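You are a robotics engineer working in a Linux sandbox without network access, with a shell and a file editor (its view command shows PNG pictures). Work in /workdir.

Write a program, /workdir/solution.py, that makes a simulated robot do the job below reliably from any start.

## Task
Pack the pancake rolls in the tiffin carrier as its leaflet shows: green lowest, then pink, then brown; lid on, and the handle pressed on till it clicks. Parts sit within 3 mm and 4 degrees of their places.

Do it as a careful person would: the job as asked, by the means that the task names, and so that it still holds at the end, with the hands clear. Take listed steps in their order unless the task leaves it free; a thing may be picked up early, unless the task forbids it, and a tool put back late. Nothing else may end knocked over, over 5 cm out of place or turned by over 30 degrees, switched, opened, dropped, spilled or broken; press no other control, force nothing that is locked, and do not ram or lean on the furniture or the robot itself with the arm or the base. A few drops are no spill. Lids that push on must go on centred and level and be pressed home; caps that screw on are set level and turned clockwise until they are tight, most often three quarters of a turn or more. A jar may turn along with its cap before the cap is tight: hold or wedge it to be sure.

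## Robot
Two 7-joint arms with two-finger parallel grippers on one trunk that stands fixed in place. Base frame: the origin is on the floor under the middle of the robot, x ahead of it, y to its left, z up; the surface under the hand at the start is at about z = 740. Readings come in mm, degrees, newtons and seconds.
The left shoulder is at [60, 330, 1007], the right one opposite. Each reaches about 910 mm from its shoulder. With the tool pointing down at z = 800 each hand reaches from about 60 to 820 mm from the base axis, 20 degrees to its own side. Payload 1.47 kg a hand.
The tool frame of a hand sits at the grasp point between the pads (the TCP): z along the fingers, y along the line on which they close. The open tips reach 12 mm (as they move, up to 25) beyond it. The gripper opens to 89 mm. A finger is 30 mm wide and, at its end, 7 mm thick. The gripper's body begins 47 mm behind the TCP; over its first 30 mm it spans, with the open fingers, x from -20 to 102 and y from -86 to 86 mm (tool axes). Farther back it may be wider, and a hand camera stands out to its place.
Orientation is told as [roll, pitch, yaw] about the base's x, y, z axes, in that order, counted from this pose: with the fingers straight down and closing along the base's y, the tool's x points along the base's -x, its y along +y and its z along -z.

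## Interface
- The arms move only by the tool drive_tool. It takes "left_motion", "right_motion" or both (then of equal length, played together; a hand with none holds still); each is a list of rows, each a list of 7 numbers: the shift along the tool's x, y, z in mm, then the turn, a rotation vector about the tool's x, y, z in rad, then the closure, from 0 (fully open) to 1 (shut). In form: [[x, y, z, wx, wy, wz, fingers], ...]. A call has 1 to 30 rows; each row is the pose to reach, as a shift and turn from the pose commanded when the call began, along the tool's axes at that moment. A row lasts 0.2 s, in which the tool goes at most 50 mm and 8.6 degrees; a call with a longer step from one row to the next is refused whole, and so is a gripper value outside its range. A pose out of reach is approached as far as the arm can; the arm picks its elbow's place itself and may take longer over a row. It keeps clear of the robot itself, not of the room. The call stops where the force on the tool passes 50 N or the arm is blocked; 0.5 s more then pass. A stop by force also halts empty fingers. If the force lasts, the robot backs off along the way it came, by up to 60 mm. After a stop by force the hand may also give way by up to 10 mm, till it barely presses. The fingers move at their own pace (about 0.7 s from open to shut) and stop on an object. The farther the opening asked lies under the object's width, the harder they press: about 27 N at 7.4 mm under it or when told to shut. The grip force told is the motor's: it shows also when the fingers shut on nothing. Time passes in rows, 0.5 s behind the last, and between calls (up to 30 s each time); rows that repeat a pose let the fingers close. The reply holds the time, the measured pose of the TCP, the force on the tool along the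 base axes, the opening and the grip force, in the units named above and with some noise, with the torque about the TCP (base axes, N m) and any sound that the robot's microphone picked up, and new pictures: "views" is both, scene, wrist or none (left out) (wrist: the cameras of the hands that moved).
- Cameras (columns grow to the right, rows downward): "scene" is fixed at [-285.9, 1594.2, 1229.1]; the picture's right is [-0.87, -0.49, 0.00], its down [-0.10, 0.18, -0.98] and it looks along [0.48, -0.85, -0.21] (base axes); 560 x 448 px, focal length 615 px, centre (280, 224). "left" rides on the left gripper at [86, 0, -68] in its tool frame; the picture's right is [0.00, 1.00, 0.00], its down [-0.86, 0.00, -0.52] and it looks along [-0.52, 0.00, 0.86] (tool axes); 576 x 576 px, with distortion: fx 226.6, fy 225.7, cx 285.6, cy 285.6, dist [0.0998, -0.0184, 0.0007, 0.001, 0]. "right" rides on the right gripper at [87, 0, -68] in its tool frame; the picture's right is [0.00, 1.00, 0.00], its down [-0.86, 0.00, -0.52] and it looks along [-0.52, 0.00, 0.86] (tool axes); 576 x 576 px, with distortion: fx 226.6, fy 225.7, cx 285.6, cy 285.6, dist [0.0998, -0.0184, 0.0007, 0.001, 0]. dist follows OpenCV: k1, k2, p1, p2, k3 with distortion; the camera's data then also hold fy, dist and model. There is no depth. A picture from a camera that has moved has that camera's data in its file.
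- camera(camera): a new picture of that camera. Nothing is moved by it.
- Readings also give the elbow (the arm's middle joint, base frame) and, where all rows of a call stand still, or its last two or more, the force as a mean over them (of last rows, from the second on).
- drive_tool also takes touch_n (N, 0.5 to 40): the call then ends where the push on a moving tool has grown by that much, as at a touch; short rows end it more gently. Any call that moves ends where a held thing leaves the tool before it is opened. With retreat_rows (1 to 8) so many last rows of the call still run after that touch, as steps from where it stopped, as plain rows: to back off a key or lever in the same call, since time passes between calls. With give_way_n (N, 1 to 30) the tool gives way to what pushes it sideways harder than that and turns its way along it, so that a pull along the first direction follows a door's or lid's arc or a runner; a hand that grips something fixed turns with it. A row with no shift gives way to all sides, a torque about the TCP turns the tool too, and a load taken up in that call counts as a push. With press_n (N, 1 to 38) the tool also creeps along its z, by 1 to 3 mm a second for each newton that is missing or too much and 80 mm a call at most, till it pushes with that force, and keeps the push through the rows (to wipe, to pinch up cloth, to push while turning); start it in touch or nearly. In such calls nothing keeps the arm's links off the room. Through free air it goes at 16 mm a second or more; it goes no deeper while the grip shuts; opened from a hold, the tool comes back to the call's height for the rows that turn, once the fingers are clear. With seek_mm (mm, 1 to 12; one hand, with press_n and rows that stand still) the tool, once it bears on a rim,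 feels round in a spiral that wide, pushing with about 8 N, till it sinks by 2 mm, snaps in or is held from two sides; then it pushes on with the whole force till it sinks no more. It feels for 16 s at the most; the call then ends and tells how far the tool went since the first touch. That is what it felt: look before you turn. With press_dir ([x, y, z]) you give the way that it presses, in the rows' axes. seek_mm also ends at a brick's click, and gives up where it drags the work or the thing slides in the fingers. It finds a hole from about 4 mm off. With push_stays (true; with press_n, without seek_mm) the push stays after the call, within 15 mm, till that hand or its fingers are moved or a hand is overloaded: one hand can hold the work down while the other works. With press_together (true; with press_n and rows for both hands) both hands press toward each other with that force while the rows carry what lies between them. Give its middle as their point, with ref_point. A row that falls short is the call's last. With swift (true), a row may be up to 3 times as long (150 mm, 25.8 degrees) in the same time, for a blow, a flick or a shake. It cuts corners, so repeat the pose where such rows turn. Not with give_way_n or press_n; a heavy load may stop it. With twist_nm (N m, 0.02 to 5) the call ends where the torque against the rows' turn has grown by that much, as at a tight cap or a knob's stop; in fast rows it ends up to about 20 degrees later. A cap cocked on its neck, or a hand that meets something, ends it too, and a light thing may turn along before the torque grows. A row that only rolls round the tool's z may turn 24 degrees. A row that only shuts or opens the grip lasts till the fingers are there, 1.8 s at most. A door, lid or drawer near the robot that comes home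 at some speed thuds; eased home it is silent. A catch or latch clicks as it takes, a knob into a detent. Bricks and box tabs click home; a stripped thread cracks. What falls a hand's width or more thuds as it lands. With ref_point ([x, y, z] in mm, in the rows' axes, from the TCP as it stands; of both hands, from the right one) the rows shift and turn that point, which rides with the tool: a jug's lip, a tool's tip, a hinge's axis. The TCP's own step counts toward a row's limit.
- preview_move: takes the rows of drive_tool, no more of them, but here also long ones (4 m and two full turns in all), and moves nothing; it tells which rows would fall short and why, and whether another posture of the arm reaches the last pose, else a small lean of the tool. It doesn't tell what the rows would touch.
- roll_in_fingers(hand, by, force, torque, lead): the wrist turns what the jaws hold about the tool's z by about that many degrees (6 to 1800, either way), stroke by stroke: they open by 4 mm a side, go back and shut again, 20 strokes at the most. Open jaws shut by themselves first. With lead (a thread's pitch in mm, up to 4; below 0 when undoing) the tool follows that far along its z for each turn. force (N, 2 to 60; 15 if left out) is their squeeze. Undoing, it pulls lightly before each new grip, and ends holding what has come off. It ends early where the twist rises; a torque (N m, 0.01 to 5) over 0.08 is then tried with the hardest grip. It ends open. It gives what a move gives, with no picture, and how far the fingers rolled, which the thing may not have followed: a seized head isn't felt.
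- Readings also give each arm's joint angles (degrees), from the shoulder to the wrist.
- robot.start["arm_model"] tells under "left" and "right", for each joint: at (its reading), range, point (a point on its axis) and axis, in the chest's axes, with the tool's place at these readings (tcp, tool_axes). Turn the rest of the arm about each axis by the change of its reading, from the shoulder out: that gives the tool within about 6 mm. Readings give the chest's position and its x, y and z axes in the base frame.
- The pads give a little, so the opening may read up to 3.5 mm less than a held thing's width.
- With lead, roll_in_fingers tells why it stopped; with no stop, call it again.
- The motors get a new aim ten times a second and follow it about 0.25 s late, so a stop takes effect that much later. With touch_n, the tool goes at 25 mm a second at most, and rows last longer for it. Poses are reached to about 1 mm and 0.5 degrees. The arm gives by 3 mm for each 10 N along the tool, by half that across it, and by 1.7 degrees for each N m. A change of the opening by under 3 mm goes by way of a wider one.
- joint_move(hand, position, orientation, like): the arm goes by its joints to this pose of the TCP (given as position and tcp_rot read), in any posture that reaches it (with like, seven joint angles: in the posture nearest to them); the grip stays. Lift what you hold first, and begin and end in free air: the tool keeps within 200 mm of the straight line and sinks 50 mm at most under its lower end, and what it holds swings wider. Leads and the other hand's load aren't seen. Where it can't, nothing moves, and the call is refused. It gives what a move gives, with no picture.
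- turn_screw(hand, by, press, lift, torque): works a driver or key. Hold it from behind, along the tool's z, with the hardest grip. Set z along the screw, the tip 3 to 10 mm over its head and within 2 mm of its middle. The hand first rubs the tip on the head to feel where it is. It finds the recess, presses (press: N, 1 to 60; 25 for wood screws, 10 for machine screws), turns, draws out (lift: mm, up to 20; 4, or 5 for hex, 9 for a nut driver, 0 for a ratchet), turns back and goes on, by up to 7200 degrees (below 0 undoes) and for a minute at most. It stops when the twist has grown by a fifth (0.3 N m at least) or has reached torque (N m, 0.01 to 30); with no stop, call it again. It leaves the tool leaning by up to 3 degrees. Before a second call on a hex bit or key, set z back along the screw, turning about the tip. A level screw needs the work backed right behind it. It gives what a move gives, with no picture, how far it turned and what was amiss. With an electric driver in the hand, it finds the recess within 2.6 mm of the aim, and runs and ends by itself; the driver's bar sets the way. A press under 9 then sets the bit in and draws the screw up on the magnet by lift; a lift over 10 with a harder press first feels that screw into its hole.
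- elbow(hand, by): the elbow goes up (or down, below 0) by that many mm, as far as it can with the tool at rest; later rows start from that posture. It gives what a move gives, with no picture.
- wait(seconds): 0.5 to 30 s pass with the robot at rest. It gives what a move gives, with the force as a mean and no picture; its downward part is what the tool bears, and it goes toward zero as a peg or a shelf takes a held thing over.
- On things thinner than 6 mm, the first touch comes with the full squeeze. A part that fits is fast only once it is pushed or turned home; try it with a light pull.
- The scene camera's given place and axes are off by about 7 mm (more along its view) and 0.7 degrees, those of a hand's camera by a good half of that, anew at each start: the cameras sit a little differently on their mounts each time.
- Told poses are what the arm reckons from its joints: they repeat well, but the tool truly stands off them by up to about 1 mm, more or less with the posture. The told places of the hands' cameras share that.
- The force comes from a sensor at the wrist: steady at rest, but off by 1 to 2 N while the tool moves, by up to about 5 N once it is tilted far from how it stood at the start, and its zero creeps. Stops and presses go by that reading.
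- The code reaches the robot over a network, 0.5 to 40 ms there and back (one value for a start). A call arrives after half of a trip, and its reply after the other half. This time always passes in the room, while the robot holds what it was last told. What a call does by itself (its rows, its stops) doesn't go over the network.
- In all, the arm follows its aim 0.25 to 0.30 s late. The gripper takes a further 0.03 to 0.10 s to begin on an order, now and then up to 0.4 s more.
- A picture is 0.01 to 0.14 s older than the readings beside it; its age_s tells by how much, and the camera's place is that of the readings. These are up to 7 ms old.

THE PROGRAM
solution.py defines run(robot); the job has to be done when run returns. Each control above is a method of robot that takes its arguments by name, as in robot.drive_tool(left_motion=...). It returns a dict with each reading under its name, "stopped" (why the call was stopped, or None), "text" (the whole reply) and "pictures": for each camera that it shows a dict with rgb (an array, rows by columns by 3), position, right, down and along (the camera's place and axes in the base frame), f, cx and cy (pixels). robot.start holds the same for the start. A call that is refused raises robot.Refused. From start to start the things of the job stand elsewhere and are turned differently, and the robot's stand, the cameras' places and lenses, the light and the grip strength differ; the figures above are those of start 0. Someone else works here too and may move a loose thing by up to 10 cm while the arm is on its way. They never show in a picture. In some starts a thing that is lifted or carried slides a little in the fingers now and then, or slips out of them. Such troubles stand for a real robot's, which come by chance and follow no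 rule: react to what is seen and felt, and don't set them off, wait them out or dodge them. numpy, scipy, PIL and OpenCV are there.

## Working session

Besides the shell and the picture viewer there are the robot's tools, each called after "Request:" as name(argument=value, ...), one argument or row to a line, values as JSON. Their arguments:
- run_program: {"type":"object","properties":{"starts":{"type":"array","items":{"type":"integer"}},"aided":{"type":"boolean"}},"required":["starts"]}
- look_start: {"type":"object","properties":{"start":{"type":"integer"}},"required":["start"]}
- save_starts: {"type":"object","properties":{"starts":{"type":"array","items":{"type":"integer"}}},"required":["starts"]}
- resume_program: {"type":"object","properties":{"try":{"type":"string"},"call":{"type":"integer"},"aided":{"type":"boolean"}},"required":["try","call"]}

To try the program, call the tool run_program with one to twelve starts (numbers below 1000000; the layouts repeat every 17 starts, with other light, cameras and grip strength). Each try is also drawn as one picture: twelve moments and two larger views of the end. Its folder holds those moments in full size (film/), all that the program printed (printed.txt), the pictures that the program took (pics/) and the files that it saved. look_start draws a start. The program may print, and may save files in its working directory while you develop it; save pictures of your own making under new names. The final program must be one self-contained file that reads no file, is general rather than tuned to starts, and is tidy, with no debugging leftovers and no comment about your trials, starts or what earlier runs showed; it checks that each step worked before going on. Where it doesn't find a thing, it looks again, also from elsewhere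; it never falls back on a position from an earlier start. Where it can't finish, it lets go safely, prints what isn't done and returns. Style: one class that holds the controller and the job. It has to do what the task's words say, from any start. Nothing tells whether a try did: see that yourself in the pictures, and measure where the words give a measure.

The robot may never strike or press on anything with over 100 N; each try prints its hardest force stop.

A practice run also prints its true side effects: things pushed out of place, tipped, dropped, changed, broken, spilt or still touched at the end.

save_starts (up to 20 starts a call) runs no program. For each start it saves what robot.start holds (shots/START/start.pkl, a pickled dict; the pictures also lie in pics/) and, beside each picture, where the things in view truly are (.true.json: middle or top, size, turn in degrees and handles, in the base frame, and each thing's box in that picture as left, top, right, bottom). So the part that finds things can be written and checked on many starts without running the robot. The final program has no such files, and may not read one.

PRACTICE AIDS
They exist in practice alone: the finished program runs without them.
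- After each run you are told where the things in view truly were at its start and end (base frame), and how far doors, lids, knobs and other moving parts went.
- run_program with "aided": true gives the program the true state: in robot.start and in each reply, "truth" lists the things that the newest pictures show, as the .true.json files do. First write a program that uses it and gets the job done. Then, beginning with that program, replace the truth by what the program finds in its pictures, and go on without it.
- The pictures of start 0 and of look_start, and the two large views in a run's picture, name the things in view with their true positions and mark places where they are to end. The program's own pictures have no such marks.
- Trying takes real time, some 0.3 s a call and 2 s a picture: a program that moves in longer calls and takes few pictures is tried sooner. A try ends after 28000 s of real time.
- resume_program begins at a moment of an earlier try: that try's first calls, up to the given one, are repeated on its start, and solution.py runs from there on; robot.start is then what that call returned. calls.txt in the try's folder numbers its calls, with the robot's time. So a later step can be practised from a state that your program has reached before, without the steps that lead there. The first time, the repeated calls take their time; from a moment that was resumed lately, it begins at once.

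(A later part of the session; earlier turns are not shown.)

```bash
cd /workdir; cat src/70_handle.py; cat src/60_watch.py
```

```text
    # ---------------------------------------------------------------- choosing grips

    def seats(self, kind, bed=0):
        """The poses in which a part sits right on the top of the carrier."""
        top = self.stack[-1].pose
        if kind in LAYERS:
            return [top @ pose_of([BED_PITCH * bed, 0, TIN_FLOOR + ROLL_MIDDLE], yaw=yaw) for yaw in (90, -90)]
        if kind == "lid":
            return [top @ pose_of((TIN_HEIGHT - LID_PLUG) * UP, yaw=yaw) for yaw in range(0, 360, 45)]
        height = POST_HEIGHT - SOCKET_DEPTH if kind == "handle" else BASE_HEIGHT + TIN_HEIGHT * (len(self.stack) - 1)
        return [upright(self.frame.pose) @ pose_of(height * UP, yaw=yaw) for yaw in (0, 180)]

    def way_down(self, kind, seat):
        """A part's pose before it goes down to its seat, and where it is let go."""
        inward = (self.stack[-1].pose[:3, 3] - seat[:3, 3]) * [1, 1, 0]
        if not self.in_carrier(seat):
            return shifted(seat, 50 * UP), shifted(seat, 2 * UP)
        if kind in LAYERS:
            return shifted(seat, 50 * UP + 0.28 * inward), shifted(seat, 10 * UP + 0.043 * inward)
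        return shifted(seat, (self.frame.pose[2, 3] + POST_HEIGHT + 14 - seat[2, 3]) * UP), seat

    def difficulty(self, hand, tools, opening, thing, room_wanted):
        """How tight and how strained it is for a hand to pass these poses; infinite if it cannot."""
        strain = max(self.strain(tool, hand) for tool in tools)
        if strain > 1:
            return np.inf
        points = self.hand_points(tools, hand, opening)
        points[:, 2] += (self.floor_under(tools[0][:3, 3]) + 5 - points[:, 2]).clip(0, 8)
        room = self.room_for(points, thing)
        return np.inf if room < 0.1 else strain ** 2 + 4 * np.exp(-room / room_wanted)

    def repeats(self, hand, tool):
        """How often a hand has already gone for about this pose."""
        return sum(norm((tool - tried)[:3, 3]) < 25 and gap(tool, tried)[1] < 20 for tried in self.attempts[hand])

    def taking(self, thing, hand, grip):
        """The difficulty of taking a part. It grows with each earlier attempt of the same sort."""
        tool = thing.pose @ grip
        tools = [tool, backed_off(tool, 20), backed_off(tool, HOVER), shifted(tool, HOVER * UP)]
        return 2 * self.repeats(hand, tool) + self.difficulty(hand, tools, self.opening_for(thing), thing, 2.0)

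    def opening_for(self, thing):
        """How wide the fingers go round a part: only just wide enough where it lies in the carrier."""
        return PARTS[thing.kind].openings[3 if self.in_carrier(thing.pose) else 0]

    def in_carrier(self, pose):
        return norm((pose - self.frame.pose)[:2, 3]) < POST_RADIUS - 15

    def setting(self, thing, hand, grip, seat):
        """The difficulty of setting a part on a seat."""
        above, down = (pose @ grip for pose in self.way_down(thing.kind, seat))
        tools = [down, shifted(down, (above - down)[:3, 3] / 3), above, backed_off(down, RETREAT)]
        return self.difficulty(hand, tools, np.mean(PARTS[thing.kind].openings[2:]), thing, 1.5)

    def takes(self, thing, cramped=False):
        """The cost, hand and grip of each way to take a part, the easiest first."""
        ways = itertools.product(SIDE, grips(thing.kind, cramped or self.in_carrier(thing.pose)))
        return sorted([(awkward + self.taking(thing, hand, grip), hand, grip) for hand, (grip, awkward) in ways],
                      key=lambda take: take[0])

    def best_grip(self, thing, seats, cramped=False):
        """The cost, hand and grip of the easiest way to take a part to one of the seats."""
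        best = (np.inf, None, None)
        for cost, hand, grip in self.takes(thing, cramped):
            if cost >= best[0]:
                break
            cost += min(self.setting(thing, hand, grip, seat) for seat in seats)
            if cost < best[0]:
                best = (cost, hand, grip)
        return best

    def free_seats(self, thing):
        """Poses for a part on the roomiest spots of the table, the best first."""
        def room(points):
            return np.min([distance_to(other, points) - 30 * (other is self.frame) for other in self.others(thing)], 0)

        bands = [block(range(370, 601, 10), range(y, y + 121, 10), [TABLE_Z]) for y in (-190, -60, 70)]
        scores = [room(band + 9 * UP).clip(None, 110) - norm(band[:, :2] - [470, 0], axis=1) / 8 for band in bands]
        places = [bands[index][scores[index].argmax()] for index in np.argsort(-np.max(scores, axis=1))]
        model = PARTS[thing.kind]
        stances = [model.stance] + [fall for fall in model.falls if tilt_of(fall) > 45]
        seats = [pose_of(place, yaw=yaw_of(self.frame.pose) + yaw) @ stance
                 for stance in stances for place in places for yaw in (90, -90, 45, -45, 135, -135, 0, 180)]
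        return [seat for seat in seats if room(apply(seat, model.skin)).min() > 10] or seats[:8]

    # ---------------------------------------------------------------- taking and setting down

    def pick_up(self, thing, hand, grip, errand):
        """Takes a part, after a last look at it from right above. The errand is what is to be done with it."""
        self.work_with(hand)
        self.opening[hand] = self.opening_for(thing)
        self.attempts[hand].append(thing.pose @ grip)
        self.travel(backed_off(thing.pose @ grip, HOVER))
        believed, above, view = thing.pose, self.tool, self.look()
        seen = self.recognise(thing, [view], RESTING, WIDE_SEARCH, enough=0.45)
        missing = self.missing_near(thing, view) if seen else [thing]
        for other in missing:
            self.search(other)
        if missing or max(gap(believed, thing.pose)) > 10:
            raise RuntimeError(f"something has been moved at the {thing.kind}")
        self.settle(thing)
        tool = thing.pose @ grip
        if self.move(backed_off(tool, 35), tool, step=5, touch_n=3) and gap(self.tool, tool)[0] > 3:
            short = (self.tool - tool)[2, 3]
            if short > 3 or self.move(shifted(tool, (short + 0.5) * UP), step=2, touch_n=3):
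                self.move(above)
                raise RuntimeError(f"the fingers met something beside the {thing.kind}")
        if not self.close_on(thing):
            self.move(above)
            self.search(thing)
            raise RuntimeError(f"the fingers missed the {thing.kind}")
        self.load, self.in_hand, self.errands = thing, inv(grip), [errand] * 3
        self.carry(self.way_down(thing.kind, thing.pose)[0], step=12)

    def close_on(self, thing):
        """Tells whether the fingers get hold of a part. A soft roll is first touched, then pinched just enough."""
        soft = thing.kind in LAYERS
        if soft:
            self.set_opening(TOUCHING_OPENING, rows=7)
        for narrower in (0, 1, 2) if soft else (0,):
            self.set_opening(PARTS[thing.kind].openings[1] - narrower, rows=8 if soft else 5)
            if self.holds(thing, force=0.75 - 0.2 * narrower):
                return True
        self.set_opening(self.opening_for(thing))
        return False

    def carry(self, *poses, **options):
        """Moves the load straight through poses of its own, and tells why it stopped short, if it did."""
        return self.move(*(pose @ inv(self.in_hand) for pose in poses), **options)

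    def lower(self, pose, beyond, force):
        """Lowers the load to a pose and slowly a little beyond. Gives how far over the pose it comes to rest."""
        if not self.carry(shifted(pose, 8 * UP), step=5, touch_n=4):
            self.carry(shifted(pose, -beyond * UP), step=1.5, touch_n=force)
        return self.load.pose[2, 3] - pose[2, 3]

    def let_go(self, seat):
        """Opens the fingers just enough, and draws them back along themselves."""
        load, self.load = self.load, None
        load.pose = seat
        self.set_opening(PARTS[load.kind].openings[3])
        self.move(backed_off(self.tool, RETREAT), step=10)

    def put_aside(self):
        """Sets the load down on a free spot of the table, in the handiest pose to which there is a way."""
        self.check_load(self.look())
        seats, grip = self.free_seats(self.load), inv(self.in_hand)
        costs = [self.setting(self.load, self.hand, grip, seat) + rank / 6 for rank, seat in enumerate(seats)]
        for rank in np.argsort(costs)[:np.isfinite(costs).sum()]:
            with suppress(RuntimeError):
                self.travel(self.way_down(self.load.kind, seats[rank])[0] @ grip)
                self.lower(seats[rank], beyond=0 if self.load.kind in LAYERS else 3, force=2)
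                self.let_go(seats[rank])
                return
        raise RuntimeError(f"there is no room for the {self.load.kind}")

    def bring_over(self, bed=0):
        """Brings the load over its seat, looks at both once more, and gives the seat."""
        def chosen_seat():
            cost = partial(self.setting, self.load, self.hand, inv(self.in_hand))
            seat = min(self.seats(kind, bed), key=cost)
            if cost(seat) == np.inf:
                self.errands.clear()
                raise RuntimeError(f"the {kind} needs another grip")
            return seat

        kind = self.load.kind
        self.check_load(self.look())
        views = self.locate_carrier((chosen_seat() @ inv(self.in_hand))[:3, :3])
        planned = chosen_seat()
        self.travel(self.way_down(kind, planned)[0] @ inv(self.in_hand))
        view = self.look()
        self.check_load(view)
        if not (self.still_there(self.stack[-1], view) and self.follow_carrier([view, *views])):
            raise RuntimeError("the carrier has been moved")
        return min(self.seats(kind, bed), key=lambda seat: gap(seat, planned)[1])

    def leave_on_carrier(self, seat):
        self.unchecked = self.load
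        self.stack.append(self.load)
        self.let_go(seat)

    def lay_roll(self, bed):
        """Lowers a roll into a bed as far as the fingers fit."""
        seat = self.bring_over(bed)
        above, down = self.way_down(self.load.kind, seat)
        fingers = apply(down @ inv(self.in_hand), hand_shape(round(PARTS[self.load.kind].openings[3])).points)
        fingers = fingers[fingers[:, 2] < seat[2, 3] + 11]
        sink = next((sink for sink in np.arange(9.5, 0, -0.5)
                     if distance_to(self.stack[-1], fingers - sink * UP).min(initial=9) > 0.4), 0)
        down = shifted(down, -sink * UP)
        if self.carry(above, down, step=4, touch_n=2) and gap(self.load.pose, down)[0] > 4:
            self.carry(above, step=10)
            raise RuntimeError("the roll met something on its way into the tin")
        self.let_go(seat)

    def thread_tin(self):
        """Lowers a tin with its lugs over the posts. Where a lug lands on a post, it tries beside that."""
        seat = self.bring_over()
        above = self.way_down("tin", seat)[0]
        tips = shifted(seat, (self.frame.pose[2, 3] + POST_HEIGHT - LUG_HEIGHT - seat[2, 3]) * UP)
        self.carry(above, step=5)
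        for slide in (0, 1.5, -1.5, 3, -3):
            if self.lower(tips @ pose_of([slide, 0, 0]), beyond=20, force=3) < -17:
                break
            self.carry(shifted(self.load.pose, 8 * UP), step=5)
        if self.load.pose[2, 3] > tips[2, 3] - 17 or self.lower(seat @ pose_of([slide, 0, 0]), beyond=3, force=3) > 8:
            self.carry(above, step=10, touch_n=8)
            raise RuntimeError("the tin did not go down the posts")
        self.leave_on_carrier(seat)

    def set_lid(self):
        seat = self.bring_over()
        above = self.way_down("lid", seat)[0]
        self.carry(above, step=5)
        if self.lower(seat, beyond=5, force=6) > 3:
            self.carry(above, step=10)
            raise RuntimeError("the lid did not go home")
        self.leave_on_carrier(seat)

    def press_handle(self):
        """Feels the handle's sockets onto the posts, presses till they click, and tries them with a light pull."""
        seat = self.bring_over()
        above = self.way_down("handle", seat)[0]
        self.sounds.clear()
        self.carry(above, step=5)
        if self.lower(shifted(seat, SOCKET_DEPTH * UP), beyond=8, force=3) > -4:
            self.drive([self.tool] * 5, press_n=8, press_dir=(-self.tool[2, :3]).tolist(), seek_mm=5)
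        self.carry(shifted(self.load.pose, (seat[2, 3] - 8 - self.load.pose[2, 3]) * UP), step=1, touch_n=14)
        fast = self.carry(shifted(self.load.pose, 28 * UP), step=1, touch_n=3)
        if not fast or self.load.pose[2, 3] > seat[2, 3] + (5 if self.sounds else 1):
            raise RuntimeError("the handle did not click")
        self.leave_on_carrier(seat)

    # ---------------------------------------------------------------- keeping track of parts

    def survey(self):
        """Calibrates both cameras and finds every part."""
        for self.hand in SIDE:
            self.unwind()
        views = []
        for hand in ("right", "left"):
            self.work_with(hand)
            views += self.calibrate()
            self.learn_table_colour([view for view in views if view.hand == hand])
        self.find_table(views)
        for kind in PARTS:
            poses = self.candidates(kind, views)
            for thing in self.of_kind(kind):
                self.identify(thing, poses, views)

    def look_at(self, points, height=170.0, axes=None, unlike=None):
        """Takes a picture from the handiest pose over the posts that shows the points past the fingers."""
        middle = points.mean(axis=0)
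        now = self.coordinates(pose_of(middle, self.tool[:3, :3] if axes is None else axes))
        ahead = bearing(middle - SHOULDER[self.hand])
        turns = [now[3:], *block((now[3], ahead - 50, ahead, ahead + 50), [0], (0, 20, 35, 50))]
        offsets = block(range(-150, 151, 30), range(-150, 151, 30), [height])
        if unlike:
            offsets = offsets[norm((middle + offsets - unlike.camera[:3, 3])[:, :2], axis=1) > 100]
        options = sorted(itertools.product(turns, offsets),
                         key=lambda option: norm(option[0] - now[3:]) * (3 if self.load else 1) + norm(option[1][:2]))
        best, most = None, -1.0
        for turn, offset in options:
            axes = attitude(*turn)
            tool = pose_of(middle + offset - axes @ CAMERA_IN_TOOL, axes)
            tool = shifted(tool, max(8 - self.headroom(tool), 0) * UP)
            x, y, z = (sight := apply(inv(tool), points) - CAMERA_IN_TOOL).T
            shown = (x < 0.2 * z) & (x > -0.95 * z) & (abs(y) < 0.9 * np.hypot(x, z))
            if self.load and shown.mean() > most + 0.08:
                probes = CAMERA_IN_TOOL + unit(sight)[:, None] * np.arange(30, 180, 3)[:, None]
                shown &= distance_to(SimpleNamespace(kind=self.load.kind, pose=self.in_hand), probes).min(axis=1) > 3
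            if shown.mean() > most + 0.08 and self.strain(tool, self.hand) < 0.8 and self.free_room([tool]) > 15:
                best, most = tool, shown.mean()
                if most > 0.92:
                    break
        if best is None:
            raise RuntimeError("the camera cannot be brought there")
        self.travel(best)
        return self.look()

    def whereabouts(self, thing, last_seen, views):
        """Poses at which a lost part may be. It may also have fallen onto the carrier."""
        top = self.stack[-1]
        if thing is top:
            return self.candidates(thing.kind, views, TABLE_Z if last_seen is None else last_seen[2, 3])
        poses = self.candidates(thing.kind, views)
        if self.frame.pose is not None and (top.kind == "tin" or thing.kind == "tin"):
            floor = (self.seats(thing.kind)[0] @ inv(PARTS[thing.kind].stance))[2, 3]
            poses = [pose for pose in self.candidates(thing.kind, views, floor) if self.in_carrier(pose)] + poses
        return poses

    @staticmethod
    def fallen(kind, poses, view):
        """Poses of a fallen part that have its patch on the same lines of sight as the given ones."""
        eye, patch = view.camera[:3, 3], PARTS[kind].patch[1] * UP
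        for pose, fall in itertools.product(poses, PARTS[kind].falls):
            seen, lying = apply(pose, patch) - eye, apply(pose @ fall, patch) - eye
            yield shifted(pose @ fall, seen * lying[2] / seen[2] - lying)

    def spot(self, thing, place, last_seen):
        """Looks for a part around a place, and gives two views of it if it is there."""
        views, stacked = [self.look_at(place + ring(140, 0, 24), height=340)], among(thing, self.stack)
        poses = self.whereabouts(thing, last_seen, views)
        falls = [] if stacked else self.fallen(thing.kind, poses[:4], views[0])
        if self.identify(thing, poses, views) or self.identify(thing, falls, views, FALLEN):
            with suppress(RuntimeError):
                views.append(self.look_at(apply(thing.pose, PARTS[thing.kind].corners), unlike=views[0]))
            freedom = RESTING if stacked else ROLLED if thing.kind in LAYERS else FALLEN
            if self.recognise(thing, views, freedom, WIDE_SEARCH, enough=0.35):
                self.settle(thing)
                return views
        thing.pose = None
        return None

    def search(self, thing):
        """Looks for a part that is not where it was believed to be: near there first, then all over the table."""
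        places = [] if thing.pose is None else [np.r_[thing.pose[:2, 3], TABLE_Z]]
        places += sorted(block((430, 680), (-330, -100, 130, 400), [TABLE_Z]),
                         key=lambda place: norm(place - (places or [self.tool[:3, 3]])[0]))
        last_seen, thing.pose = thing.pose, None
        for place in places:
            with suppress(RuntimeError):
                if not self.load and place[1] * SIDE[self.hand] < -300:
                    self.work_with(OTHER[self.hand])
                if views := self.spot(thing, place, last_seen):
                    return views
        raise LookupError(f"the {thing.kind} is nowhere to be seen")

    def take_stock(self):
        """Looks for each part of the job whose place is not known."""
        for thing in self.things:
            if thing.pose is None and (thing is self.frame or PARTS[thing.kind].openings):
                self.search(thing)

    def settle(self, thing):
        """Puts a part that was measured to lie about flat on the table or a tray exactly so."""
        rest = self.floor_under(thing.pose[:3, 3]) + PARTS[thing.kind].stance[2, 3]
        if max(abs(thing.pose[2, 3] - rest), np.radians(tilt_of(thing.pose)) * PARTS[thing.kind].radius) < 2.5:
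            thing.pose = pose_of(np.r_[thing.pose[:2, 3], rest], yaw=yaw_of(thing.pose))

    def still_there(self, thing, view):
        """False if a view ought to show a part and does not."""
        believed = thing.pose
        there = self.share_visible(thing, view) < 0.3 or self.confirm(thing, [view], enough=0.25)
        there, thing.pose = there and gap(believed, thing.pose)[0] < 8, believed
        return there

    def missing_near(self, thing, view):
        """The loose parts around a part that a view shows to have gone."""
        return [other for other in self.others(thing) if PARTS[other.kind].openings
                and not self.in_carrier(other.pose) and gap(other.pose, thing.pose)[0] < 230
                and self.share_visible(other, view) > 0.6 and not self.still_there(other, view)]

    def follow_carrier(self, views):
        """Refines the carrier's pose by its top part and its posts, and tells whether the views show it there."""
        top, before = self.stack[-1], self.stack[-1].pose
        rest = [thing for thing in self.others(top, self.load) if self.in_carrier(thing.pose)]
        if not self.confirm(top, views, freedom=(4, 4, 1, 0.3, 0.3, 3)):
            return False
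        top.pose = upright(top.pose)
        if top is not self.unchecked:
            for thing in rest:
                thing.pose = top.pose @ inv(upright(before)) @ thing.pose
        if top.kind in ("tin", "lid"):
            self.confirm(self.frame, views, (3, 3, 0.2, 0.02, 0.02, 1), (7, 5, 3, 2, 2), enough=0.35)
        return True

    def drift(self):
        """How far the carrier's top part is off the frame's axis."""
        return (self.stack[-1].pose - self.frame.pose)[:3, 3] * [1, 1, 0]

    def locate_carrier(self, axes=None):
        """Gives views from where the carrier shows well. If it has been moved, it is found anew."""
        top, before = self.stack[-1], self.stack[-1].pose
        height = PARTS[top.kind].skin[:, 2].max() if top is not self.frame else 0
        views = [self.look_at(apply(before, ring(85, height, 24)), axes=axes)]
        if self.follow_carrier(views):
            return views
        carrier = [(thing, inv(before) @ thing.pose) for thing in self.others(self.load) if self.in_carrier(thing.pose)]
        for thing, _ in carrier:
            thing.pose = before if thing is top else None
        found = before
        try:
            views = self.search(top)
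            found = pose_of(top.pose[:3, 3], yaw=yaw_of(before) + wrap(yaw_of(top.pose) - yaw_of(before), 180))
        finally:
            for thing, relative in carrier:
                thing.pose = found @ relative
        if top.kind == "lid":
            self.best_turn(self.frame, views)
        raise RuntimeError("the carrier has been moved")

    def holds(self, thing, force=0.25):
        """Whether the fingers press on something as wide as a part. A light force is read several times."""
        forces = [self.reading("grip_force")]
        while len(forces) < 4 and np.mean(forces) < force + 0.5:
            self.drive([self.tool])
            forces.append(self.reading("grip_force"))
        return 2.5 < self.reading("grip_width") < PARTS[thing.kind].openings[2] + 3.5 and np.mean(forces) > force

    def check_load(self, view):
        """Measures how the load sits in the fingers. If it has left them, it is looked for."""
        load, held = self.load, self.holds(self.load)
        freedom = PINCHED if load.kind in LAYERS else LOOSE
        if self.confirm(load, [view], freedom, (24, 16, 10, 6, 4, 3, 2), enough=0.3 if held else 0.45):
            if load.kind == "tin":
                self.best_turn(load, [view], within=12, step=0.5)
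            self.in_hand = inv(view.tool) @ load.pose
        elif not held:
            self.load = None
            self.search(load)
            if load.kind in ("tin", "lid") and self.in_carrier(load.pose):
                self.stack.append(load)
                self.unchecked = load
            if load.kind in LAYERS:
                self.tumbled = [load] * 2
            raise RuntimeError(f"the {load.kind} has left the hand")
```

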